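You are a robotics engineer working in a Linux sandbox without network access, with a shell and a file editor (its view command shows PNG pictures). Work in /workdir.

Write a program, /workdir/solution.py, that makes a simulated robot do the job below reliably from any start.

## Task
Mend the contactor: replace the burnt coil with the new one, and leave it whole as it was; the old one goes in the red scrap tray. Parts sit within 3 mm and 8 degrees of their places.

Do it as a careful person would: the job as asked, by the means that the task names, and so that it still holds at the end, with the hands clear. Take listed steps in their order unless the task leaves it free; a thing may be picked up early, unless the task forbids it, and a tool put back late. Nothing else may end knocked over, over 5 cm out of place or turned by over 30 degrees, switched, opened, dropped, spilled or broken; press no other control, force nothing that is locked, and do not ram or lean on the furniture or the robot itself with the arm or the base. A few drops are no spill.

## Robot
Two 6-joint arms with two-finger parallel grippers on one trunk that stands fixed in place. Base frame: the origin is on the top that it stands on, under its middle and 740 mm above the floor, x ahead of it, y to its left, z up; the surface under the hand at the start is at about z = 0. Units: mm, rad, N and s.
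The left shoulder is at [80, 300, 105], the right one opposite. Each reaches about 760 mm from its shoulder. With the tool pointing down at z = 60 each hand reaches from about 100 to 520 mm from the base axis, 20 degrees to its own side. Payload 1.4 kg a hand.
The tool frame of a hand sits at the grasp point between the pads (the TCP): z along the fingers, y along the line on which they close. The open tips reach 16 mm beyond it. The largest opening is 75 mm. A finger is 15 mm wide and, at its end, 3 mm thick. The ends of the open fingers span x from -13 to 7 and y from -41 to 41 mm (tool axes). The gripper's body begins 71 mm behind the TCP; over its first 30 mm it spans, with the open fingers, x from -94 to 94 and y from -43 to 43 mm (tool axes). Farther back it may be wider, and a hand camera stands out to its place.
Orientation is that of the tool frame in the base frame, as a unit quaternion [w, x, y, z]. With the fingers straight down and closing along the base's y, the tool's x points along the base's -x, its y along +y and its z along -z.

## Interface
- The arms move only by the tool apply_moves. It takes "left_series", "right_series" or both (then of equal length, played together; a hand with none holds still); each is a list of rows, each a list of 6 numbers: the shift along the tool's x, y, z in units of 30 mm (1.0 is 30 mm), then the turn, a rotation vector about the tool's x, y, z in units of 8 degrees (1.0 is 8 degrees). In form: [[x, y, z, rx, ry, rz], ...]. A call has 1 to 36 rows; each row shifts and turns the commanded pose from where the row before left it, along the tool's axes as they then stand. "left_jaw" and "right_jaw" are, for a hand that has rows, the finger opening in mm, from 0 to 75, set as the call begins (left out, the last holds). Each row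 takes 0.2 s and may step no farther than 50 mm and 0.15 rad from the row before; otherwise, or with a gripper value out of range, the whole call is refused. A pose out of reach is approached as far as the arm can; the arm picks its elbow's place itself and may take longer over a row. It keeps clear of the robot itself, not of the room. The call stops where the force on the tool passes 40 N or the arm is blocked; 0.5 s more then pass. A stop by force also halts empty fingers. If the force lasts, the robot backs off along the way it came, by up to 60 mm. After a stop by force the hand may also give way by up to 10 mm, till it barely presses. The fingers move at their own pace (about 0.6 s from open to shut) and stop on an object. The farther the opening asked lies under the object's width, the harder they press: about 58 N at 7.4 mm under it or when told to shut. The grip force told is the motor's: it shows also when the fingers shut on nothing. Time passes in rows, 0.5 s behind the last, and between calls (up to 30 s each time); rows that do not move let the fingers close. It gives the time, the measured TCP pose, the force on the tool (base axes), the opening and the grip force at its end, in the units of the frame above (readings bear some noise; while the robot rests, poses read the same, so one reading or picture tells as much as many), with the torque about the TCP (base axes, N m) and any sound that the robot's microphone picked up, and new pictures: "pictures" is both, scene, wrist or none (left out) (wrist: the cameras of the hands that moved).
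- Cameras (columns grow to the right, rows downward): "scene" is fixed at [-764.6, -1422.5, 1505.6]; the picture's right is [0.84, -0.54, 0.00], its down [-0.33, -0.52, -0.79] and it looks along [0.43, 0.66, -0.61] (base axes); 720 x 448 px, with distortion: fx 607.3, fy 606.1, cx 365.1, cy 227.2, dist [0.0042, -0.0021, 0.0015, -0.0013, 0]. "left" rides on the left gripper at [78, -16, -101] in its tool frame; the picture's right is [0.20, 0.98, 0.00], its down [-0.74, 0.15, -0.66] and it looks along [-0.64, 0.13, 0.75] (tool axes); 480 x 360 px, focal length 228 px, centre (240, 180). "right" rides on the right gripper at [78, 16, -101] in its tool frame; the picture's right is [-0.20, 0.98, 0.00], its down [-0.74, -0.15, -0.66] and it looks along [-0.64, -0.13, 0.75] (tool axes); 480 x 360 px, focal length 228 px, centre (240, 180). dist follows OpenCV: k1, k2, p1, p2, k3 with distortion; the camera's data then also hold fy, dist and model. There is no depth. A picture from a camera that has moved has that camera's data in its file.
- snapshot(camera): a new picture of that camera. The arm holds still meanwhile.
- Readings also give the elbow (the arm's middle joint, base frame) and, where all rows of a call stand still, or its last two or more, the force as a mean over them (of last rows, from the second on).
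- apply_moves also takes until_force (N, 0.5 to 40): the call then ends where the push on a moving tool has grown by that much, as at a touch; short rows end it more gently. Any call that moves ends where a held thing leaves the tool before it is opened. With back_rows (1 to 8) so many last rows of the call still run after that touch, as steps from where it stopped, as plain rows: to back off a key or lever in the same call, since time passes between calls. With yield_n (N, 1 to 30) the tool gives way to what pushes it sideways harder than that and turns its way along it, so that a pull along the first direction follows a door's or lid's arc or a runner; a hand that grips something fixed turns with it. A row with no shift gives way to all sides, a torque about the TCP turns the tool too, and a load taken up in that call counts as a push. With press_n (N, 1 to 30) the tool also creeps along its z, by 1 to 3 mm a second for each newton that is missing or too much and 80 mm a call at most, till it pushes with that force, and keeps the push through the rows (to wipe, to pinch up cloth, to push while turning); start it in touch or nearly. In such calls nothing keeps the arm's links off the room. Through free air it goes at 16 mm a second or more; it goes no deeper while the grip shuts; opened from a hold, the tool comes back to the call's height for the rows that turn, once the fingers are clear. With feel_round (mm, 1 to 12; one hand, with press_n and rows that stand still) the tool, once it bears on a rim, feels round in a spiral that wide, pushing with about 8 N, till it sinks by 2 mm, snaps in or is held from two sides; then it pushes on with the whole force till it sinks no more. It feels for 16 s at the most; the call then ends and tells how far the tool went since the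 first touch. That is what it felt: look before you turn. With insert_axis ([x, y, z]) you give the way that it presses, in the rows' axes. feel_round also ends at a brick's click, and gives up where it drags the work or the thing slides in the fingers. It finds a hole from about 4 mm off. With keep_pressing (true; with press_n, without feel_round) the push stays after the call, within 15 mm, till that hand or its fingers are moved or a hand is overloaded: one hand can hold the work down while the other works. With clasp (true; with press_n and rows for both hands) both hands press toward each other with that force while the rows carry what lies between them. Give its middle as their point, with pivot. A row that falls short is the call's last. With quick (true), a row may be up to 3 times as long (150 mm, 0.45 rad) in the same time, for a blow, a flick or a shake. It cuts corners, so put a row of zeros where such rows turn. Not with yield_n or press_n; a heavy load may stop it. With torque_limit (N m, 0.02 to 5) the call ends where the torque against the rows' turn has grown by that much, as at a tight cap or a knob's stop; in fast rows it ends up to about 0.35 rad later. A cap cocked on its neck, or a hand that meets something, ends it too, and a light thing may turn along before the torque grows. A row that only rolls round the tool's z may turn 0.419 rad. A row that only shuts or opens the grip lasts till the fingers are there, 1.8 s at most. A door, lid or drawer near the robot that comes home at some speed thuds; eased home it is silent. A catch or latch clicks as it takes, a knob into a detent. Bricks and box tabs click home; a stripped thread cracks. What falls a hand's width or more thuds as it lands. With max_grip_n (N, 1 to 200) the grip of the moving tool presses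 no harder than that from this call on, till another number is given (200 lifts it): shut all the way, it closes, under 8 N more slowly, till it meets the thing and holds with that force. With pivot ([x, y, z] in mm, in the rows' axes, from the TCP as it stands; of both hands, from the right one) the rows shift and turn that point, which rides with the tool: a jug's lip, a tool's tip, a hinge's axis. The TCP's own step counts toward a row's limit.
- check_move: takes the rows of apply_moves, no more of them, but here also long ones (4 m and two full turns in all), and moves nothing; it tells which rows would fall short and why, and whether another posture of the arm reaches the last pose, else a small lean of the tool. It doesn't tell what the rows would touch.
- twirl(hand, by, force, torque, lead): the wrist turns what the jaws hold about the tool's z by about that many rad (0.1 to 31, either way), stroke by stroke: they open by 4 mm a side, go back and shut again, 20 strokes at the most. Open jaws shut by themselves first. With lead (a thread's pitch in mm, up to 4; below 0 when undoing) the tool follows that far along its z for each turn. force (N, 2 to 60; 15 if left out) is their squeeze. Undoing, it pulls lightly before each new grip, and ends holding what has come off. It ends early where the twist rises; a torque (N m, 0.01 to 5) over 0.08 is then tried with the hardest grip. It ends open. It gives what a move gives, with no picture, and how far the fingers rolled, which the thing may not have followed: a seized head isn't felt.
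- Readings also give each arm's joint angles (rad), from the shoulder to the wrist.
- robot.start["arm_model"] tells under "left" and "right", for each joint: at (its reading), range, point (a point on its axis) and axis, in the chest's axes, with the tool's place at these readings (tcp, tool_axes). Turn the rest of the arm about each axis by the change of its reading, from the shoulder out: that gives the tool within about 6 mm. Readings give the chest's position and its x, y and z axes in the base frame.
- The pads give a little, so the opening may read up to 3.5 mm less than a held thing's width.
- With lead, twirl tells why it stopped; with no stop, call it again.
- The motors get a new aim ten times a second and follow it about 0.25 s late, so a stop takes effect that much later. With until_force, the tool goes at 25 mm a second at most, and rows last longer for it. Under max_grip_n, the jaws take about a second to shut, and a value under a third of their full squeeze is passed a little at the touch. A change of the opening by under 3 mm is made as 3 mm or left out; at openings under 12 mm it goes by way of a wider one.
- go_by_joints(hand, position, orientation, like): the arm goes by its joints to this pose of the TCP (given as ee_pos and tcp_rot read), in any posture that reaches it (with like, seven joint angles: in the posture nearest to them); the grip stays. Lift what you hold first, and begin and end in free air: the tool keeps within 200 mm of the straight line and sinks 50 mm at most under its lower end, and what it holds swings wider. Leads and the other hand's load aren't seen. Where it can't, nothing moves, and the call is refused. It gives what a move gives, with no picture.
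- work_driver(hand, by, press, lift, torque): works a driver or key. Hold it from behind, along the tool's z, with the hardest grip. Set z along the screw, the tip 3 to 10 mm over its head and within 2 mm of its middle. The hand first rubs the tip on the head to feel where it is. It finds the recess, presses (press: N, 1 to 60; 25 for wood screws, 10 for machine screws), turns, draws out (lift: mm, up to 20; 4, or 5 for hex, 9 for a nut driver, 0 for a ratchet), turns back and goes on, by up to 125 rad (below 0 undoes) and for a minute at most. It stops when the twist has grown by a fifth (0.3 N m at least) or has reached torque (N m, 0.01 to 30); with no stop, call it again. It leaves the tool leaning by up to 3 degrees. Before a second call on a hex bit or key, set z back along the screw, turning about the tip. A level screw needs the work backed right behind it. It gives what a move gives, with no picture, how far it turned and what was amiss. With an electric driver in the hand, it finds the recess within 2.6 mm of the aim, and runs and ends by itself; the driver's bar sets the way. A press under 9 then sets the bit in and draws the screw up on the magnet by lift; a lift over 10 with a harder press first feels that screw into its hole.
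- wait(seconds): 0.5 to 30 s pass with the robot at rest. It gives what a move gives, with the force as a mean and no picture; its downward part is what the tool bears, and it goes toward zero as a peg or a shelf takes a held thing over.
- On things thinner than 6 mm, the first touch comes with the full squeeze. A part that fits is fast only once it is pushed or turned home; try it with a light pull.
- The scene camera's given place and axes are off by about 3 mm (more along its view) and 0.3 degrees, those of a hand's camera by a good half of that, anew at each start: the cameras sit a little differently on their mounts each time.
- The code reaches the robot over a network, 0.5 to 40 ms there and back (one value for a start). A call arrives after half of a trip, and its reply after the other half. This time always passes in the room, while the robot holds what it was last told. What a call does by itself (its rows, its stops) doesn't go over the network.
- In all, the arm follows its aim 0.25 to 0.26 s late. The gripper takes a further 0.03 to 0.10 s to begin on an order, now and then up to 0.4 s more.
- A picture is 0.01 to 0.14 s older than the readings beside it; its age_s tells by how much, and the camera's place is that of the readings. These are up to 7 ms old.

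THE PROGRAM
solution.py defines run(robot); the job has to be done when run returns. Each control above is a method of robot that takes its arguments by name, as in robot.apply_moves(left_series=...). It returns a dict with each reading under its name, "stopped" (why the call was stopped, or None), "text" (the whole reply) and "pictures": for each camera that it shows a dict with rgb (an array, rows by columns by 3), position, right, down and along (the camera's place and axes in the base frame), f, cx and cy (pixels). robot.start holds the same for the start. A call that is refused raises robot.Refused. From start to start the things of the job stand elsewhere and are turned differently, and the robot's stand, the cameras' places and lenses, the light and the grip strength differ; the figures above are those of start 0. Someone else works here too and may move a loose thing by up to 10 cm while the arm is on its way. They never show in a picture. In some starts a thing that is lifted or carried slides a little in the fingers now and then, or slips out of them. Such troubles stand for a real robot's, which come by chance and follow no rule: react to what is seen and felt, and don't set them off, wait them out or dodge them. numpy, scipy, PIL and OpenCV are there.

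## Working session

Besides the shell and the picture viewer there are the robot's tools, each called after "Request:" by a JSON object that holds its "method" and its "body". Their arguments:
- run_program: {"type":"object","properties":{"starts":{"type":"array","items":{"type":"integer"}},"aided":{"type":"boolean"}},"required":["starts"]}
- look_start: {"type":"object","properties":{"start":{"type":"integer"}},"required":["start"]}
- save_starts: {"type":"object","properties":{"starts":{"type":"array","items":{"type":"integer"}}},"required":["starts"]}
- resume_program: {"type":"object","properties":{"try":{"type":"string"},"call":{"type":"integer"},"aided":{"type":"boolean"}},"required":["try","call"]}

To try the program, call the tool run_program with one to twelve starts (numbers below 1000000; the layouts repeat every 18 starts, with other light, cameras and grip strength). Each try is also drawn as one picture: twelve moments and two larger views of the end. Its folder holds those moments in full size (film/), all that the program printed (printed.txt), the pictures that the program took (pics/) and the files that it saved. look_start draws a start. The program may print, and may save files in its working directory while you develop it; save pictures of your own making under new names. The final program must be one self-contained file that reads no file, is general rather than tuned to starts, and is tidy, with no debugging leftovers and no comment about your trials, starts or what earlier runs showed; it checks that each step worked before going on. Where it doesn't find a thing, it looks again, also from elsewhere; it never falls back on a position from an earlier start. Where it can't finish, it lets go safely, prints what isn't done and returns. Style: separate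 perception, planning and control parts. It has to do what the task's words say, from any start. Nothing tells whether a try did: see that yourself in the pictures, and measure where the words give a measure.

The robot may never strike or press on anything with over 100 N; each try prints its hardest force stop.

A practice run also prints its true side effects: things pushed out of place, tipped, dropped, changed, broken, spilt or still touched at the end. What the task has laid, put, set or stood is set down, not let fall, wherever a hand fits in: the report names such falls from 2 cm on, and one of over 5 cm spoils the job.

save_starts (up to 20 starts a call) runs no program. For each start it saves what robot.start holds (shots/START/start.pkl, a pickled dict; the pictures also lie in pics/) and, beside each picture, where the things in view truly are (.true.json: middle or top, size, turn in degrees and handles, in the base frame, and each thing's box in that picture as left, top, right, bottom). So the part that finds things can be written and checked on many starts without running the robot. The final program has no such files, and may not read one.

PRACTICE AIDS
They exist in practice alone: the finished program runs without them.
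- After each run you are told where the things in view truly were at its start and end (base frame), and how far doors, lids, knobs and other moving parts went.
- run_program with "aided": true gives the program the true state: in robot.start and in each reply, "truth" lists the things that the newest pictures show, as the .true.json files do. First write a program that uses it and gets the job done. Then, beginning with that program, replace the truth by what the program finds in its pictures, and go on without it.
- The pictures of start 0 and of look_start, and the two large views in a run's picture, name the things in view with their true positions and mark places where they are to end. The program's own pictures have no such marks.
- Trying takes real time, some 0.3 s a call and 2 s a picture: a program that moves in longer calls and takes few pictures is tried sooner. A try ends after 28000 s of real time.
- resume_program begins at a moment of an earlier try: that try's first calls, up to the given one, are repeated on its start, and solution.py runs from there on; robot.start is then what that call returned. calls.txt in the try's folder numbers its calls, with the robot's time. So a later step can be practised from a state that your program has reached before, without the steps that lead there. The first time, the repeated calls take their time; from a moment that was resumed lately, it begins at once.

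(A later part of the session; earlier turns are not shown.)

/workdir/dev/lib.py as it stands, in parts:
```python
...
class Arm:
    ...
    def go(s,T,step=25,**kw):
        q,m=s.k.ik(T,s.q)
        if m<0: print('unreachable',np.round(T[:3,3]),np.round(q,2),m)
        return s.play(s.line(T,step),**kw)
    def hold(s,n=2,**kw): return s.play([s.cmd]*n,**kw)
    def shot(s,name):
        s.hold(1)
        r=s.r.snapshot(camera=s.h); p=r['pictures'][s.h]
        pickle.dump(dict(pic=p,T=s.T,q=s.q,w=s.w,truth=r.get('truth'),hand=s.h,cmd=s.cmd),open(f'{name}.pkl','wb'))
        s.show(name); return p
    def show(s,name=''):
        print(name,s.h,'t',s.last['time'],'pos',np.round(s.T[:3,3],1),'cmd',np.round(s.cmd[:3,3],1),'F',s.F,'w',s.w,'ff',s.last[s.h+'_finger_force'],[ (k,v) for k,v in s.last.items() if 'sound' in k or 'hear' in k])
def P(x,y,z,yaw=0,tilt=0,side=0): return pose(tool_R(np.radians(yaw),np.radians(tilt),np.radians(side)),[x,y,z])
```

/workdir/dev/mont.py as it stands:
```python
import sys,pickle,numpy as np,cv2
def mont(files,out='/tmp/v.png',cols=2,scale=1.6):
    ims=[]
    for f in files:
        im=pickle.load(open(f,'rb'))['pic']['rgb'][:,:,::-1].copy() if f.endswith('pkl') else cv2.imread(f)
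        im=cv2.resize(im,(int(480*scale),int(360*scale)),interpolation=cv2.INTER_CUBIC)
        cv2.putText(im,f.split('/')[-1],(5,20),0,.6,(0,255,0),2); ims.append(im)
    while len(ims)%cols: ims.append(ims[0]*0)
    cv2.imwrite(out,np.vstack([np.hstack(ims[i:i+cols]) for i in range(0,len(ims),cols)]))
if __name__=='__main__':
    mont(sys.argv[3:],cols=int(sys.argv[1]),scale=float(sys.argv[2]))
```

View /tmp/v.png

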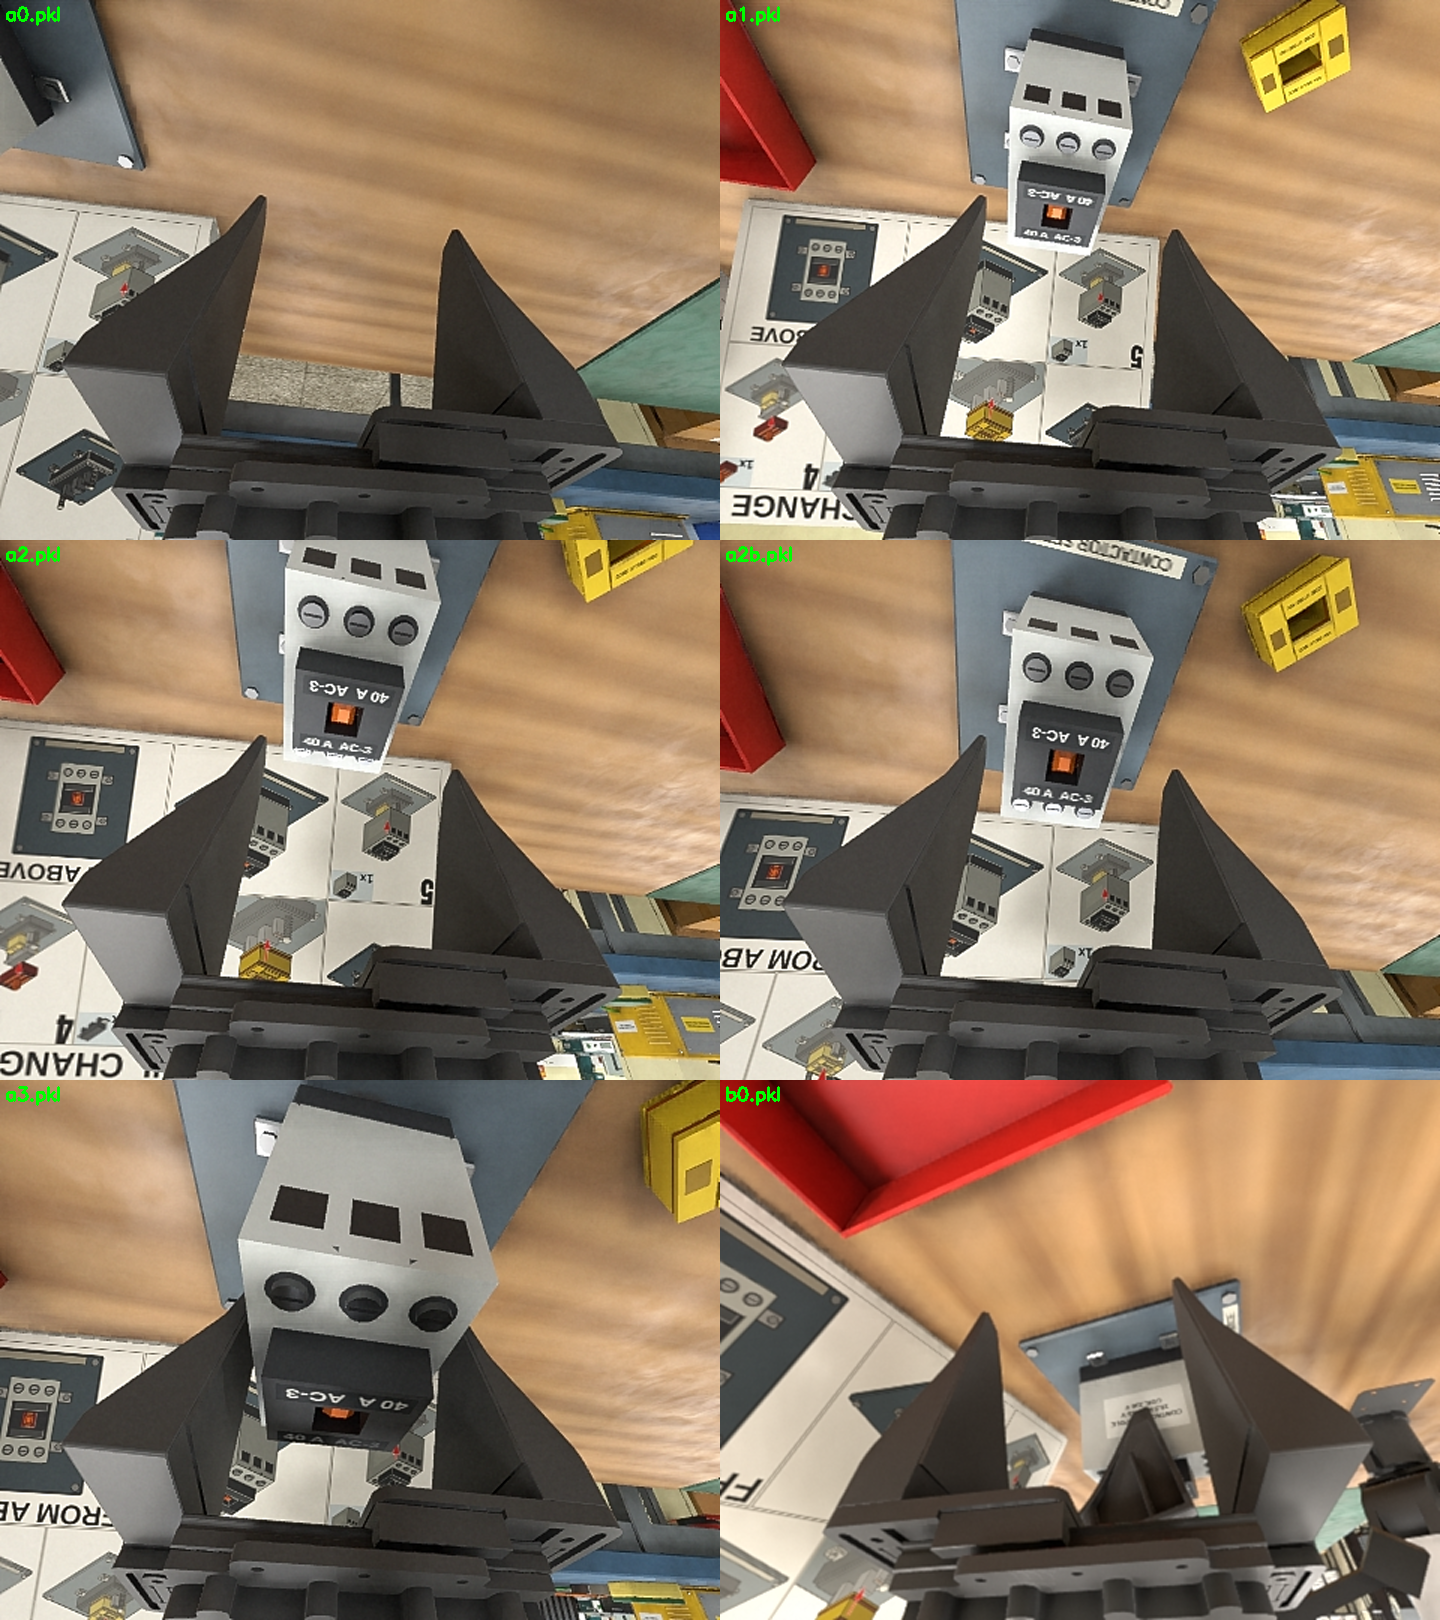

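View /workdir/runs/003_start3/film.png

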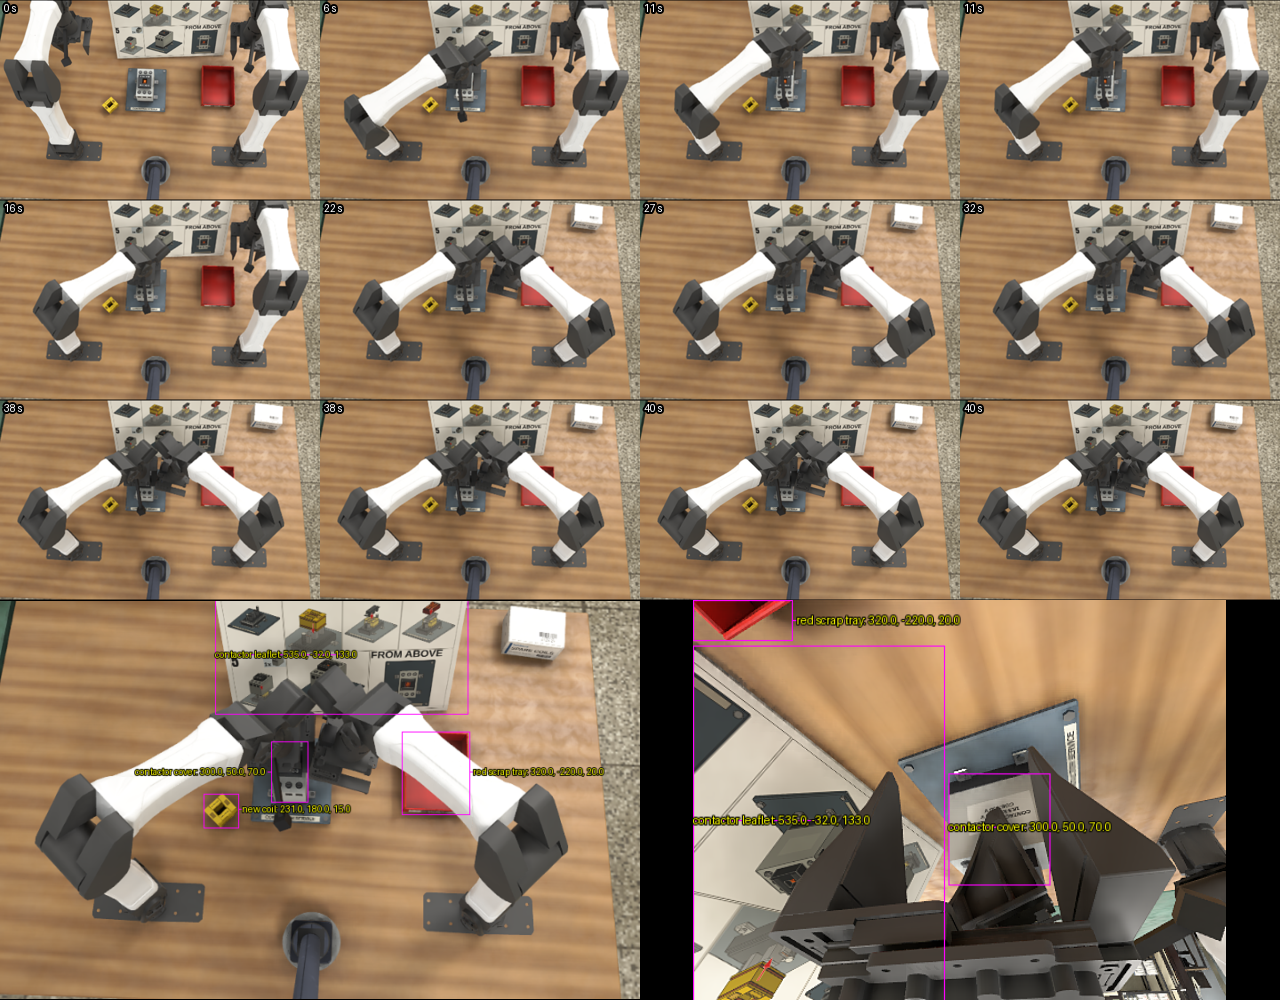

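```bash
cd /workdir; cat >> dev/lib.py <<'E'
def tr(r,*names):
    for t in r.get('truth',[]):
        if 'centre' in t and not any(k in t['name'] for k in('leaflet','box','tray','spray','duct','screwd')): print('      ',t['name'],t['centre'],t.get('size'),t.get('yaw'),t.get('tilt'))
def extra(r):
    x=[l for l in r['text'].split('\n') if not l.startswith(('left_','right_','chest','time','left joints','right joints'))]
    if x: print('      ',x)
E
cat > solution.py <<'E'
import sys; sys.path.insert(0,'/workdir/dev')
from lib import *
def run(robot):
    L=Arm(robot,'left'); R=Arm(robot,'right')
    L.go(P(300,280,140,0,10))
    L.go(P(260,230,170,0,20)); 
    L.go(P(260,46,170,0,15))
    L.go(P(298,46,160,0,15)); 
    L.go(P(300,46,72,0,15),step=10); L.shot('a3')
    L.hold(5,jaw=48); L.shot('a4')
    for z in list(range(76,110,4))+list(range(110,185,10)):
        L.go(P(300,46,z,0,15),step=4); L.show(); extra(L.last); 
    L.shot('a5'); tr(robot.snapshot(camera='left'))
    L.go(P(300,160,180,0,15)); L.shot('a6')
    L.go(P(300,330,180,0,15)); L.go(P(300,330,60,0,15)); L.go(P(300,330,35,0,15),step=3,until_force=5); L.shot('a7')
    L.hold(4,jaw=75); L.go(P(300,330,170,0,15)); L.shot('a8'); tr(robot.snapshot(camera='scene'))
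    L.go(P(250,50,170,0,15)); L.shot('c0');tr(robot.snapshot(camera='left'))
    L.go(P(290,50,140,0,0)); L.shot('c1')
    L.go(P(230,50,120,0,15)); L.shot('c2')
    L.go(P(230,50,80,0,20)); L.shot('c3')
    L.go(P(240,110,90,-40,15)); L.shot('c4');tr(robot.snapshot(camera='left'))
    L.go(P(290,130,80,-85,20)); L.shot('c5')
    L.go(P(290,130,60,-85,40)); L.shot('c6')
    L.go(P(290,130,150,-45,15)); L.go(P(290,46,160,0,15));
    robot.snapshot(camera='scene')
E
```

```text
(no output)
```

Request:
{"method": "run_program", "body": {"starts": [3], "aided": true}}

```text
start 3: the program ran to its end; ended at 61 s after 69 calls; force stops 0; side effects: none; picture: runs/004_start3/film.png
truly, at the start (base frame, mm): new coil middle [231.0, 180.0, 15.0], turned -43.0 degrees; contact carrier middle [300.0, 50.0, 91.0], turned -90.0 degrees; contactor cover middle [300.0, 50.0, 70.0], turned -90.0 degrees; red scrap tray top [320.0, -220.0, 3.0], turned -90.0 degrees; red scrap tray middle [320.0, -220.0, 20.0], turned -90.0 degrees; parts box middle [620.0, -420.0, 25.0], turned -96.0 degrees; contactor leaflet middle [535.0, -32.0, 133.0], turned -86.0 degrees
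truly, at the end (base frame, mm): new coil middle [231.0, 180.0, 15.0], turned -43.0 degrees; steel armature middle [300.0, 50.0, 67.0], turned -90.0 degrees; contact carrier middle [300.0, 50.0, 91.0], turned -90.0 degrees; contactor cover middle [300.0, 327.0, 44.0], turned -90.0 degrees; burnt coil middle [300.0, 51.0, 46.0], turned -90.0 degrees; red scrap tray top [320.0, -220.0, 3.0], turned -90.0 degrees; red scrap tray middle [320.0, -220.0, 20.0], turned -90.0 degrees; contactor leaflet middle [535.0, -32.0, 133.0], turned -86.0 degrees; parts box middle [620.0, -420.0, 25.0], turned -96.0 degrees
.9  46.9 176. ] cmd [300.  46. 180.] F [-0.8  1.1 -3.6] w 57.8 ff 55.8 []
       new coil [231.0, 180.0, 15.0] [46.0, 38.0, 30.0] -43.0 0
       steel armature [300.0, 50.0, 67.0] [20.0, 88.0, 23.0] -90.0 0
       contact carrier [300.0, 50.0, 91.0] [36.0, 68.0, 40.0] -90.0 0
       contactor cover [299.0, 52.0, 169.0] [58.0, 100.0, 88.0] -90.0 0
a6 left t 29.3 pos [300.9 160.9 176. ] cmd [300. 160. 180.] F [ 0.9 -0.9  0. ] w 57.8 ff 55.5 []
STOP stopped in row 7 (left hand): the force on the tool changed by as much as was asked; the commanded pose now lies on the row's line, as far along as the tool got
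a7 left t 35.4 pos [299.6 330.6  51.5] cmd [299.6 330.5  51.4] F [ 0.7 -1.2  1.8] w 57.8 ff 54.9 []
a8 left t 39.2 pos [298.2 330.7 168. ] cmd [300. 330. 170.] F [ 0.5  0.3 -1.2] w 74.7 ff 0.1 []
       new coil [231.0, 180.0, 15.0] [46.0, 38.0, 30.0] -43.0 0
       steel armature [300.0, 50.0, 67.0] [20.0, 88.0, 23.0] -90.0 0
       contact carrier [300.0, 50.0, 91.0] [36.0, 68.0, 40.0] -90.0 0
       contactor cover [300.0, 327.0, 44.0] [58.0, 100.0, 88.0] -90.0 0
       burnt coil [300.0, 51.0, 46.0] [46.0, 38.0, 30.0] -90.0 0
c0 left t 42.9 pos [248.9  51.7 171.7] cmd [250.  50. 170.] F [-0.8  1.1 -1.6] w 74.7 ff 0.1 []
       new coil [231.0, 180.0, 15.0] [46.0, 38.0, 30.0] -43.0 0
       steel armature [300.0, 50.0, 67.0] [20.0, 88.0, 23.0] -90.0 0
       contact carrier [300.0, 50.0, 91.0] [36.0, 68.0, 40.0] -90.0 0
       contactor cover [300.0, 327.0, 44.0] [58.0, 100.0, 88.0] -90.0 0
       burnt coil [300.0, 51.0, 46.0] [46.0, 38.0, 30.0] -90.0 0
c1 left t 44.8 pos [289.5  51.9 142.1] cmd [290.  50. 140.] F [-2.3  1.1 -1.2] w 74.7 ff 0.0 []
c2 left t 46.7 pos [231.2  50.8 119. ] cmd [230.  50. 120.] F [ 0.8 -1.6  0.8] w 74.7 ff 0.0 []
c3 left t 48.3 pos [231.6  51.   79.8] cmd [230.  50.  80.] F [ 1.1 -1.   0.5] w 74.7 ff 0.0 []
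c4 left t 51.2 pos [242.6 108.2  90. ] cmd [240. 110.  90.] F [ 0.6 -0.9  0.1] w 74.7 ff 0.0 []
       new coil [231.0, 180.0, 15.0] [46.0, 38.0, 30.0] -43.0 0
       steel armature [300.0, 50.0, 67.0] [20.0, 88.0, 23.0] -90.0 0
       contact carrier [300.0, 50.0, 91.0] [36.0, 68.0, 40.0] -90.0 0
       contactor cover [300.0, 327.0, 44.0] [58.0, 100.0, 88.0] -90.0 0
       burnt coil [300.0, 51.0, 46.0] [46.0, 38.0, 30.0] -90.0 0
c5 left t 54.2 pos [289.2 130.4  80.8] cmd [290. 130.  80.] F [-1.2  1.6 -0.9] w 74.7 ff 0.1 []
c6 left t 56.3 pos [292.3 130.   61.9] cmd [290. 130.  60.] F [ 1.5 -1.5  0.4] w 74.7 ff 0.0 []
```

```bash
cd /workdir/runs/004_start3; cut -c1-170 printed.txt | head -40; python3 ../../dev/mont.py 2 1.6 a5.pkl c0.pkl c1.pkl c3.pkl c4.pkl c5.pkl
```

```text
a3 left t 8.6 pos [299.9  45.1  78. ] cmd [300.  46.  72.] F [-0.2 -0.3  1.1] w 75.0 ff 0.0 []
a4 left t 11.1 pos [299.9  44.8  77.1] cmd [300.  46.  72.] F [-0.8  1.   3.2] w 57.8 ff 55.5 []
 left t 11.8 pos [299.9  44.9  77.2] cmd [300.  46.  76.] F [-2.5  2.3 -1.2] w 57.8 ff 55.7 []
 left t 12.5 pos [300.   45.   77.4] cmd [300.  46.  80.] F [-3.4  3.5 -4.5] w 57.8 ff 55.4 []
 left t 13.3 pos [299.9  45.2  77.6] cmd [300.  46.  84.] F [-3.   3.5 -7. ] w 57.8 ff 55.5 []
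 left t 14.1 pos [299.3  45.1  77.8] cmd [300.  46.  88.] F [-0.7  2.6 -8.6] w 57.8 ff 54.5 []
 left t 14.8 pos [299.3  45.6  78. ] cmd [300.  46.  92.] F [ -0.7   2.3 -11.8] w 57.8 ff 55.5 []
 left t 15.5 pos [298.6  45.1  77.8] cmd [300.  46.  96.] F [ -2.2   3.9 -12.8] w 57.8 ff 55.6 []
 left t 16.2 pos [298.8  45.5  78. ] cmd [300.  46. 100.] F [ -2.    2.7 -14.2] w 57.8 ff 56.0 []
 left t 17.0 pos [299.7  44.3  93.3] cmd [300.  46. 104.] F [ 1.2 -0.9 -1.6] w 57.8 ff 55.6 [('heard', 'pop')]
       ['heard: pop']
 left t 17.7 pos [297.1  47.9  97.3] cmd [300.  46. 108.] F [-1.2  0.8 -4.4] w 57.8 ff 55.1 []
 left t 18.4 pos [297.   47.7  99.7] cmd [300.  46. 110.] F [-0.9 -0.2 -2. ] w 57.8 ff 54.9 []
 left t 19.6 pos [297.3  46.9 110.1] cmd [300.  46. 120.] F [-0.7  1.5 -2.9] w 57.8 ff 55.5 []
 left t 20.7 pos [298.6  46.4 122. ] cmd [300.  46. 130.] F [-0.8  0.3 -2.4] w 57.8 ff 54.9 []
 left t 21.8 pos [298.7  46.5 131.8] cmd [300.  46. 140.] F [-0.4  0.5 -3.4] w 57.8 ff 55.4 []
 left t 22.9 pos [298.7  46.8 142.9] cmd [300.  46. 150.] F [-1.3  0.9 -3.1] w 57.8 ff 55.6 []
 left t 24.1 pos [298.   46.5 155.3] cmd [300.  46. 160.] F [-0.3  2.5 -3.3] w 57.8 ff 55.5 []
 left t 25.2 pos [298.1  47.4 166.4] cmd [300.  46. 170.] F [-2.   1.9 -3.5] w 57.8 ff 55.6 []
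 left t 26.3 pos [298.9  46.9 176. ] cmd [300.  46. 180.] F [-1.9  1.2 -3.4] w 57.8 ff 55.1 []
a5 left t 27.0 pos [298.9  46.9 176. ] cmd [300.  46. 180.] F [-0.8  1.1 -3.6] w 57.8 ff 55.8 []
       new coil [231.0, 180.0, 15.0] [46.0, 38.0, 30.0] -43.0 0
       steel armature [300.0, 50.0, 67.0] [20.0, 88.0, 23.0] -90.0 0
       contact carrier [300.0, 50.0, 91.0] [36.0, 68.0, 40.0] -90.0 0
       contactor cover [299.0, 52.0, 169.0] [58.0, 100.0, 88.0] -90.0 0
a6 left t 29.3 pos [300.9 160.9 176. ] cmd [300. 160. 180.] F [ 0.9 -0.9  0. ] w 57.8 ff 55.5 []
STOP stopped in row 7 (left hand): the force on the tool changed by as much as was asked; the commanded pose now lies on the row's line, as far along as the tool got
a7 left t 35.4 pos [299.6 330.6  51.5] cmd [299.6 330.5  51.4] F [ 0.7 -1.2  1.8] w 57.8 ff 54.9 []
a8 left t 39.2 pos [298.2 330.7 168. ] cmd [300. 330. 170.] F [ 0.5  0.3 -1.2] w 74.7 ff 0.1 []
       new coil [231.0, 180.0, 15.0] [46.0, 38.0, 30.0] -43.0 0
       steel armature [300.0, 50.0, 67.0] [20.0, 88.0, 23.0] -90.0 0
       contact carrier [300.0, 50.0, 91.0] [36.0, 68.0, 40.0] -90.0 0
       contactor cover [300.0, 327.0, 44.0] [58.0, 100.0, 88.0] -90.0 0
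       burnt coil [300.0, 51.0, 46.0] [46.0, 38.0, 30.0] -90.0 0
c0 left t 42.9 pos [248.9  51.7 171.7] cmd [250.  50. 170.] F [-0.8  1.1 -1.6] w 74.7 ff 0.1 []
       new coil [231.0, 180.0, 15.0] [46.0, 38.0, 30.0] -43.0 0
       steel armature [300.0, 50.0, 67.0] [20.0, 88.0, 23.0] -90.0 0
       contact carrier [300.0, 50.0, 91.0] [36.0, 68.0, 40.0] -90.0 0
       contactor cover [300.0, 327.0, 44.0] [58.0, 100.0, 88.0] -90.0 0
       burnt coil [300.0, 51.0, 46.0] [46.0, 38.0, 30.0] -90.0 0
```

View /tmp/v.png

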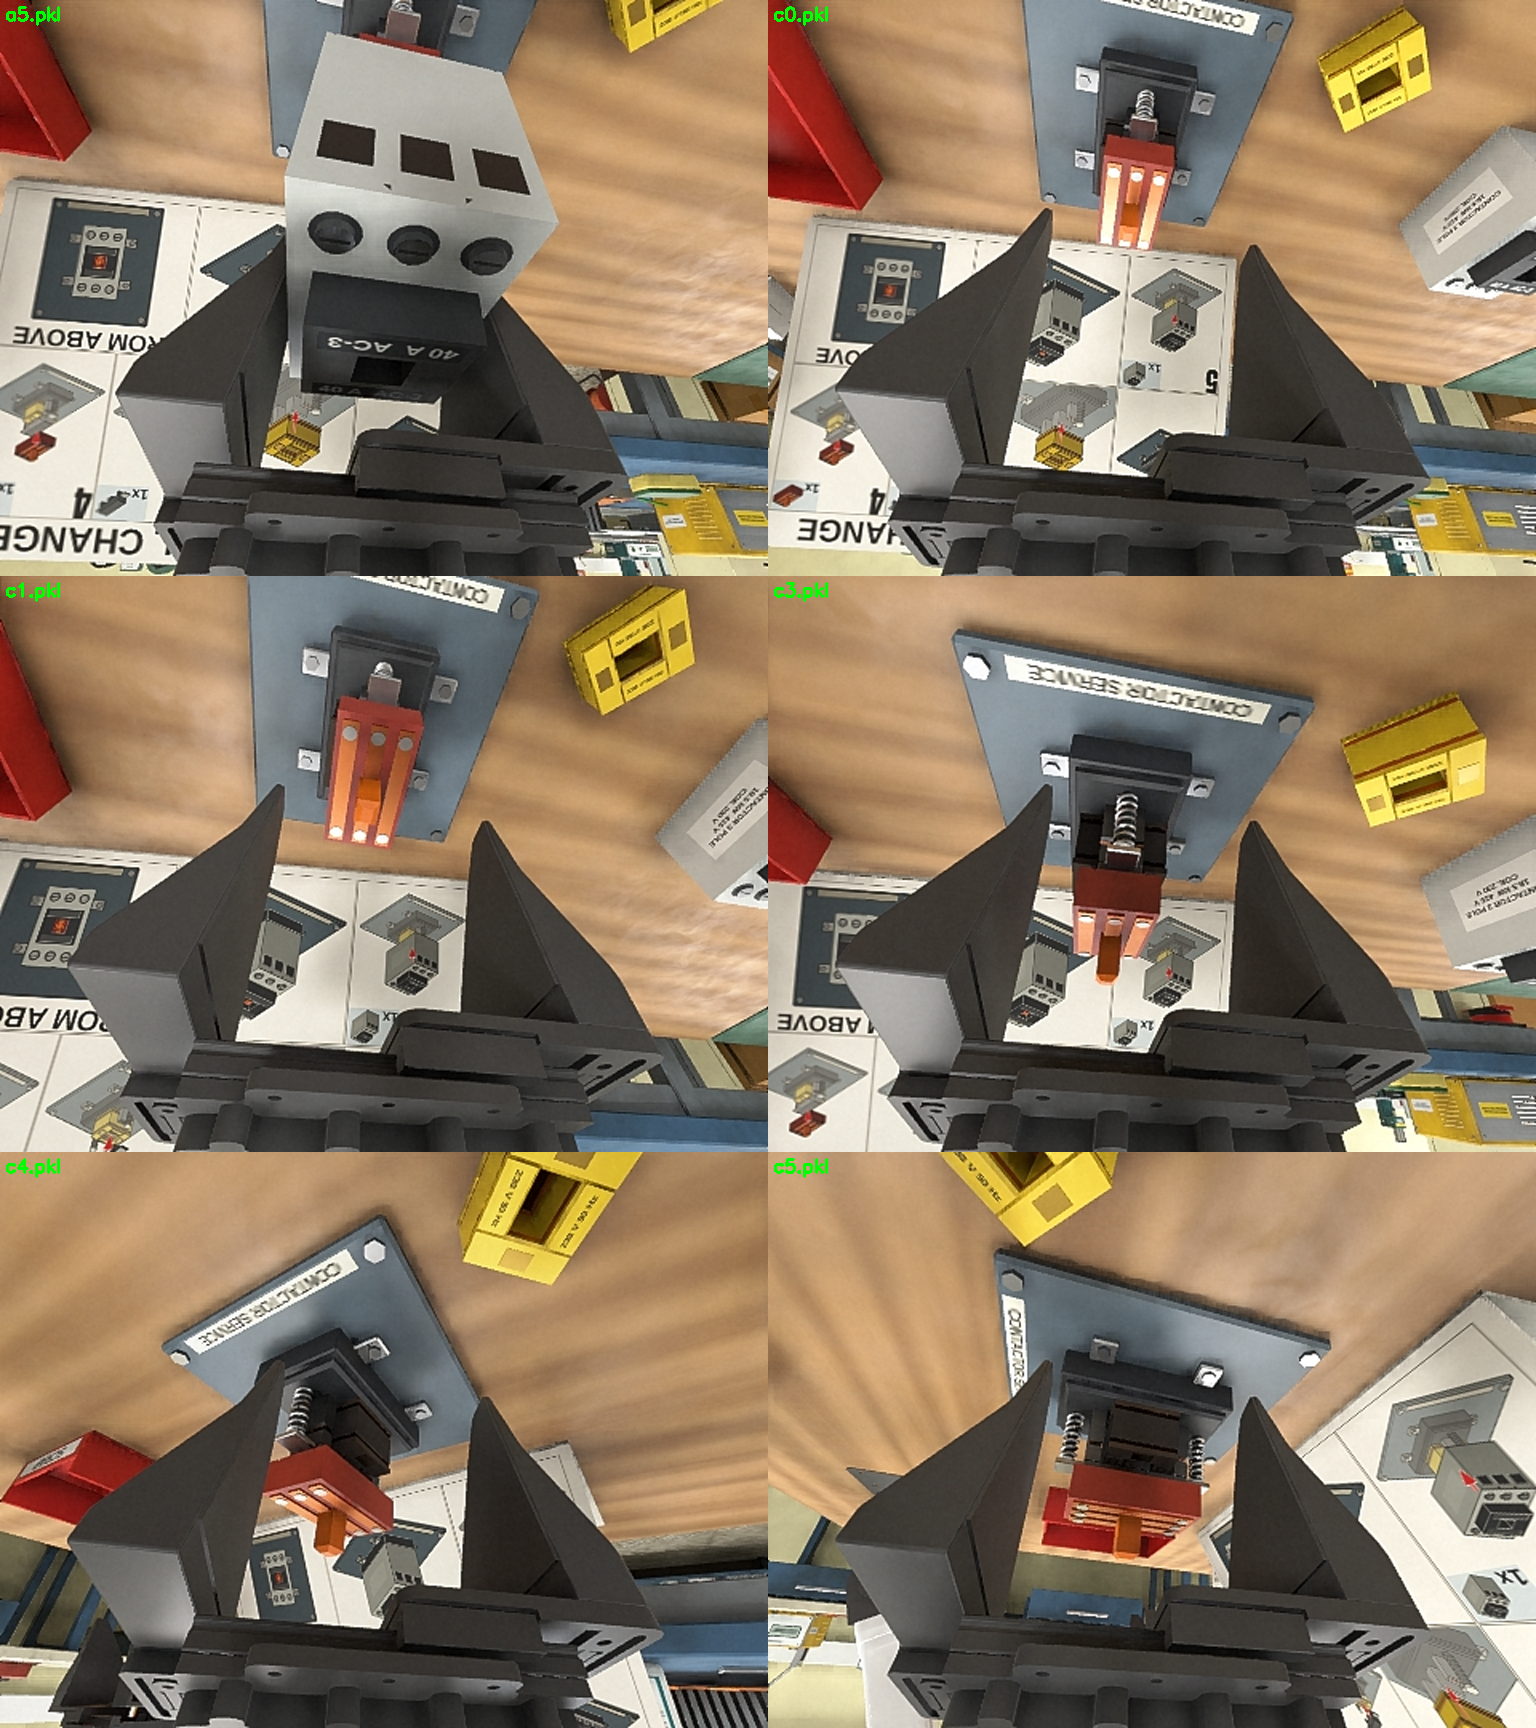

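```bash
cd /workdir; tail -2 runs/004_start3/calls.txt; cat > solution.py <<'E'
import sys; sys.path.insert(0,'/workdir/dev')
from lib import *
def views(L,robot,p):
    L.go(P(250,50,150,0,15)); L.shot(p+'0');tr(robot.snapshot(camera='left'))
    L.go(P(290,50,120,0,0)); L.shot(p+'1')
    L.go(P(240,50,100,0,10)); L.go(P(240,50,60,0,20)); L.shot(p+'2')
    L.go(P(240,50,100,0,10)); L.go(P(260,90,100,-40,10)); L.shot(p+'3')
    L.go(P(295,110,70,-85,20)); L.shot(p+'4')
    L.go(P(295,120,45,-85,40)); L.shot(p+'5')
    L.go(P(290,130,150,-45,15)); L.go(P(290,46,150,0,15));
def take(L,robot,z,w,name,dest,zd):
    L.go(P(299,45.5,150,0,15)); L.go(P(299,45.5,z,0,15),step=10,jaw=w+20); L.shot(name+'_pre')
    L.hold(5,jaw=w-10); L.shot(name+'_grip')
    for zz in range(z+5,z+55,5):
        L.go(P(299,45.5,zz,0,15),step=5); L.show(); extra(L.last)
    L.shot(name+'_up'); tr(robot.snapshot(camera='left'))
    L.go(P(299,45.5,170,0,15)); L.go(P(*dest,170,0,15));L.go(P(*dest,zd+30,0,15)); L.go(P(*dest,zd-15,0,15),step=3,until_force=4); L.shot(name+'_down')
    L.hold(4,jaw=75); L.go(P(*dest,90,0,15)); L.shot(name+'_left'); tr(robot.snapshot(camera='left'))
    L.go(P(dest[0]-30,dest[1],50,0,20)); L.shot(name+'_left2'); L.go(P(dest[0]-30,dest[1],90,0,20));
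    L.go(P(dest[0],dest[1]+25,90,-80,20)); L.go(P(dest[0],dest[1]+25,40,-80,30)); L.shot(name+'_left3');  L.go(P(dest[0],dest[1]+25,90,-80,20)); L.go(P(*dest,160,0,15))
def run(robot):
    L=Arm(robot,'left'); R=Arm(robot,'right'); L.cmd=P(290,46,160,0,15)
    take(L,robot,82,36,'car',(300,-80),16)
    views(L,robot,'d')
    take(L,robot,73,20,'arm',(180,50),22)
    views(L,robot,'e')
    robot.snapshot(camera='scene')
E
```

```text
68 60.8 s apply_moves
69 60.8 s snapshot
```

Request:
{"method": "resume_program", "body": {"try": "004_start3", "call": 69, "aided": true}}

```text
start 3: the program ran to its end; ended at 174 s after 129 calls; force stops 0; side effects: none; picture: runs/005_start3/film.png
truly, at the start (base frame, mm): new coil middle [231.0, 180.0, 15.0], turned -43.0 degrees; contact carrier middle [300.0, 50.0, 91.0], turned -90.0 degrees; contactor cover middle [300.0, 50.0, 70.0], turned -90.0 degrees; red scrap tray top [320.0, -220.0, 3.0], turned -90.0 degrees; red scrap tray middle [320.0, -220.0, 20.0], turned -90.0 degrees; parts box middle [620.0, -420.0, 25.0], turned -96.0 degrees; contactor leaflet middle [535.0, -32.0, 133.0], turned -86.0 degrees
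truly, at the end (base frame, mm): new coil middle [231.0, 180.0, 15.0], turned -43.0 degrees; steel armature middle [182.0, 81.0, 12.0], turned -98.0 degrees; contact carrier middle [301.0, -42.0, 24.0], turned -92.0 degrees; contactor cover middle [300.0, 327.0, 44.0], turned -90.0 degrees; burnt coil middle [300.0, 50.0, 46.0], turned -93.0 degrees; red scrap tray top [320.0, -220.0, 3.0], turned -90.0 degrees; red scrap tray middle [320.0, -220.0, 20.0], turned -90.0 degrees; contactor leaflet middle [535.0, -32.0, 133.0], turned -86.0 degrees; parts box middle [620.0, -420.0, 25.0], turned -96.0 degrees
2 []
 left t 130.5 pos [315.7  50.  102.6] cmd [299.   45.5 118. ] F [-2.7  2.3 -3. ] w 19.8 ff 54.7 []
 left t 131.2 pos [315.4  49.4 106.9] cmd [299.   45.5 123. ] F [-1.5  1.  -2.5] w 19.8 ff 55.3 []
arm_up left t 131.9 pos [315.4  49.4 106.8] cmd [299.   45.5 123. ] F [ 0.   1.1 -2.5] w 19.8 ff 55.1 []
       new coil [231.0, 180.0, 15.0] [46.0, 38.0, 30.0] -43.0 0
       steel armature [295.0, 57.0, 93.0] [20.0, 88.0, 23.0] -98.0 2
       contact carrier [301.0, -42.0, 24.0] [36.0, 68.0, 40.0] -92.0 15
       contactor cover [300.0, 327.0, 44.0] [58.0, 100.0, 88.0] -90.0 0
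       burnt coil [300.0, 50.0, 46.0] [46.0, 38.0, 30.0] -93.0 0
STOP stopped in row 8 (left hand): the force on the tool changed by as much as was asked; the commanded pose now lies on the row's line, as far along as the tool got
arm_down left t 138.8 pos [200.6  70.8  26.9] cmd [200.5  70.8  26.9] F [ 0.  -0.6  0.9] w 19.8 ff 55.0 []
arm_left left t 142.4 pos [180.   53.2  84.5] cmd [180.  50.  90.] F [ 0.2  1.1 -0.7] w 74.9 ff 0.0 []
       new coil [231.0, 180.0, 15.0] [46.0, 38.0, 30.0] -43.0 0
       steel armature [182.0, 81.0, 12.0] [20.0, 88.0, 23.0] -98.0 0
       contact carrier [301.0, -42.0, 24.0] [36.0, 68.0, 40.0] -92.0 15
       contactor cover [300.0, 327.0, 44.0] [58.0, 100.0, 88.0] -90.0 0
       burnt coil [300.0, 50.0, 46.0] [46.0, 38.0, 30.0] -93.0 0
arm_left2 left t 144.1 pos [150.7  49.9  48.5] cmd [150.  50.  50.] F [ 1.7 -1.2  0.3] w 74.9 ff 0.1 []
arm_left3 left t 150.3 pos [181.2  76.9  40.6] cmd [180.  75.  40.] F [ 0.6 -1.4  0.6] w 74.9 ff 0.0 []
e0 left t 156.5 pos [248.5  52.1 148.6] cmd [250.  50. 150.] F [-1.   0.6  0.2] w 74.9 ff 0.1 []
       new coil [231.0, 180.0, 15.0] [46.0, 38.0, 30.0] -43.0 0
       steel armature [182.0, 81.0, 12.0] [20.0, 88.0, 23.0] -98.0 0
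       contact carrier [301.0, -42.0, 24.0] [36.0, 68.0, 40.0] -92.0 15
       contactor cover [300.0, 327.0, 44.0] [58.0, 100.0, 88.0] -90.0 0
       burnt coil [300.0, 50.0, 46.0] [46.0, 38.0, 30.0] -93.0 0
e1 left t 158.4 pos [290.2  49.9 119.6] cmd [290.  50. 120.] F [-1.9  2.3 -1.7] w 74.9 ff 0.0 []
e2 left t 161.2 pos [242.2  50.1  59. ] cmd [240.  50.  60.] F [ 1.1 -1.2 -0.1] w 74.9 ff 0.1 []
e3 left t 164.8 pos [261.4  90.   98.7] cmd [260.  90. 100.] F [ 0.6 -1.2 -0.3] w 74.9 ff 0.1 []
e4 left t 167.9 pos [297.  110.3  71.2] cmd [295. 110.  70.] F [-0.2 -0.5  1.3] w 74.9 ff 0.0 []
e5 left t 170.0 pos [296.1 121.1  44.2] cmd [295. 120.  45.] F [ 1.3 -1.2  0.1] w 74.9 ff 0.0 []
```

```bash
cd /workdir/runs/005_start3; grep -v '^       [a-z]' printed.txt | cut -c1-190 | head -48; python3 ../../dev/mont.py 3 1.25 car_pre.pkl car_grip.pkl car_up.pkl car_down.pkl car_left2.pkl car_left3.pkl d0.pkl d2.pkl d3.pkl d4.pkl d5.pkl arm_grip.pkl
```

```text
car_pre left t 64.2 pos [298.6  42.1  90.4] cmd [299.   45.5  82. ] F [ 0.  -0.3  1.3] w 55.7 ff 0.0 []
car_grip left t 66.7 pos [299.   43.2  88.8] cmd [299.   45.5  82. ] F [ 0.5 -0.3  2.9] w 35.3 ff 54.6 []
 left t 67.4 pos [299.2  43.6  89. ] cmd [299.   45.5  87. ] F [-1.  -0.7  1.2] w 35.3 ff 55.1 []
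 left t 68.1 pos [298.1  45.   91.1] cmd [299.   45.5  92. ] F [-0.9  0.3 -0.9] w 35.3 ff 55.0 []
 left t 68.9 pos [298.   45.5  96.6] cmd [299.   45.5  97. ] F [-2.2  0.9 -1.4] w 35.3 ff 54.7 []
 left t 69.6 pos [297.   46.5  99.6] cmd [299.   45.5 102. ] F [-0.1  0.8 -1.8] w 35.3 ff 54.4 []
 left t 70.3 pos [297.5  46.6 104.5] cmd [299.   45.5 107. ] F [-0.4  0.3 -1. ] w 35.3 ff 54.3 []
 left t 71.0 pos [297.2  46.5 109.6] cmd [299.   45.5 112. ] F [ 1.2 -1.4 -0.3] w 35.3 ff 54.2 []
 left t 71.8 pos [297.3  46.7 113.8] cmd [299.   45.5 117. ] F [ 1.   0.2 -0.2] w 35.3 ff 54.6 []
 left t 72.5 pos [297.   46.3 118.1] cmd [299.   45.5 122. ] F [ 0.   1.3 -1.2] w 35.3 ff 54.4 []
 left t 73.2 pos [297.3  46.7 122.5] cmd [299.   45.5 127. ] F [-0.7  0.7 -1.2] w 35.3 ff 54.6 []
 left t 74.0 pos [297.3  46.8 128.1] cmd [299.   45.5 132. ] F [-0.6  0.6 -1. ] w 35.3 ff 54.5 []
car_up left t 74.7 pos [297.3  46.8 128.1] cmd [299.   45.5 132. ] F [-0.5  0.3 -1.7] w 35.3 ff 55.7 []
unreachable [300. -80. 170.] [1.01 1.03 0.04 1.92 1.79 0.99] -9
STOP stopped in row 11 (left hand): the force on the tool changed by as much as was asked; the commanded pose now lies on the row's line, as far along as the tool got
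car_down left t 82.2 pos [300.5 -42.7  29.1] cmd [300.  -43.2  28.8] F [-0.3  0.2 -0.3] w 35.3 ff 54.5 []
car_left left t 85.6 pos [300.9 -76.4  92.7] cmd [300. -80.  90.] F [-0.5  2.8 -1.3] w 75.0 ff 0.1 []
car_left2 left t 87.5 pos [271.9 -77.9  46.8] cmd [270. -80.  50.] F [ 1.7 -2.6  0.2] w 75.0 ff 0.1 []
car_left3 left t 93.4 pos [300.8 -54.3  34.3] cmd [300. -55.  40.] F [ 1.2 -2.   0.1] w 75.0 ff 0.1 []
unreachable [300. -80. 160.] [1.01 0.88 0.37 1.74 1.79 0.99] -0.20678415344586787
d0 left t 99.9 pos [272.3  58.4 139.1] cmd [250.  50. 150.] F [ 1.9 -1.3  1.2] w 75.0 ff 0.1 []
d1 left t 101.8 pos [309.3  56.4 111.8] cmd [290.  50. 120.] F [-3.1  2.1 -1.6] w 75.0 ff 0.0 []
d2 left t 104.6 pos [260.8  62.7  51.8] cmd [240.  50.  60.] F [0.  0.1 3.6] w 74.9 ff 0.1 []
d3 left t 108.2 pos [286.8  97.8  88.1] cmd [260.  90. 100.] F [ 0.3 -1.5 -0.1] w 75.0 ff 0.0 []
d4 left t 111.3 pos [325.3 113.5  63.6] cmd [295. 110.  70.] F [-0.2 -0.3  0.5] w 75.0 ff 0.1 []
d5 left t 113.3 pos [326.8 123.5  34.6] cmd [295. 120.  45.] F [ 0.4 -1.2  0.6] w 75.0 ff 0.0 []
arm_pre left t 121.4 pos [316.8  47.8  79.7] cmd [299.   45.5  73. ] F [ 0.2 -0.2  9.3] w 40.1 ff 0.5 []
arm_grip left t 123.9 pos [320.3  43.   80.6] cmd [299.   45.5  73. ] F [-2.3 -0.8  7.7] w 19.8 ff 55.5 []
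 left t 124.6 pos [320.4  43.1  80.8] cmd [299.   45.5  78. ] F [-0.5  0.6  5.8] w 19.8 ff 55.0 []
 left t 125.3 pos [320.4  43.2  81. ] cmd [299.   45.5  83. ] F [-1.4  0.6  2.2] w 19.8 ff 55.6 []
 left t 126.0 pos [320.4  43.3  81.3] cmd [299.   45.5  88. ] F [-0.6 -0.2 -1.8] w 19.8 ff 55.3 []
 left t 126.8 pos [320.5  43.3  81.4] cmd [299.   45.5  93. ] F [-0.9  0.3 -2. ] w 19.8 ff 55.2 []
 left t 127.5 pos [319.7  44.3  85.1] cmd [299.   45.5  98. ] F [-1.4  0.7 -2.3] w 19.8 ff 54.9 []
 left t 128.2 pos [316.4  49.   88.9] cmd [299.   45.5 103. ] F [-1.2  1.3 -3.2] w 19.8 ff 55.0 []
 left t 129.0 pos [315.   49.7  92.7] cmd [299.   45.5 108. ] F [-2.8  1.9 -3.2] w 19.8 ff 54.9 []
 left t 129.8 pos [314.8  49.6  97. ] cmd [299.   45.5 113. ] F [-1.7  1.9 -3.1] w 19.8 ff 55.2 []
 left t 130.5 pos [315.7  50.  102.6] cmd [299.   45.5 118. ] F [-2.7  2.3 -3. ] w 19.8 ff 54.7 []
 left t 131.2 pos [315.4  49.4 106.9] cmd [299.   45.5 123. ] F [-1.5  1.  -2.5] w 19.8 ff 55.3 []
arm_up left t 131.9 pos [315.4  49.4 106.8] cmd [299.   45.5 123. ] F [ 0.   1.1 -2.5] w 19.8 ff 55.1 []
STOP stopped in row 8 (left hand): the force on the tool changed by as much as was asked; the commanded pose now lies on the row's line, as far along as the tool got
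arm_down left t 138.8 pos [200.6  70.8  26.9] cmd [200.5  70.8  26.9] F [ 0.  -0.6  0.9] w 19.8 ff 55.0 []
arm_left left t 142.4 pos [180.   53.2  84.5] cmd [180.  50.  90.] F [ 0.2  1.1 -0.7] w 74.9 ff 0.0 []
arm_left2 left t 144.1 pos [150.7  49.9  48.5] cmd [150.  50.  50.] F [ 1.7 -1.2  0.3] w 74.9 ff 0.1 []
arm_left3 left t 150.3 pos [181.2  76.9  40.6] cmd [180.  75.  40.] F [ 0.6 -1.4  0.6] w 74.9 ff 0.0 []
e0 left t 156.5 pos [248.5  52.1 148.6] cmd [250.  50. 150.] F [-1.   0.6  0.2] w 74.9 ff 0.1 []
e1 left t 158.4 pos [290.2  49.9 119.6] cmd [290.  50. 120.] F [-1.9  2.3 -1.7] w 74.9 ff 0.0 []
e2 left t 161.2 pos [242.2  50.1  59. ] cmd [240.  50.  60.] F [ 1.1 -1.2 -0.1] w 74.9 ff 0.1 []
e3 left t 164.8 pos [261.4  90.   98.7] cmd [260.  90. 100.] F [ 0.6 -1.2 -0.3] w 74.9 ff 0.1 []
```

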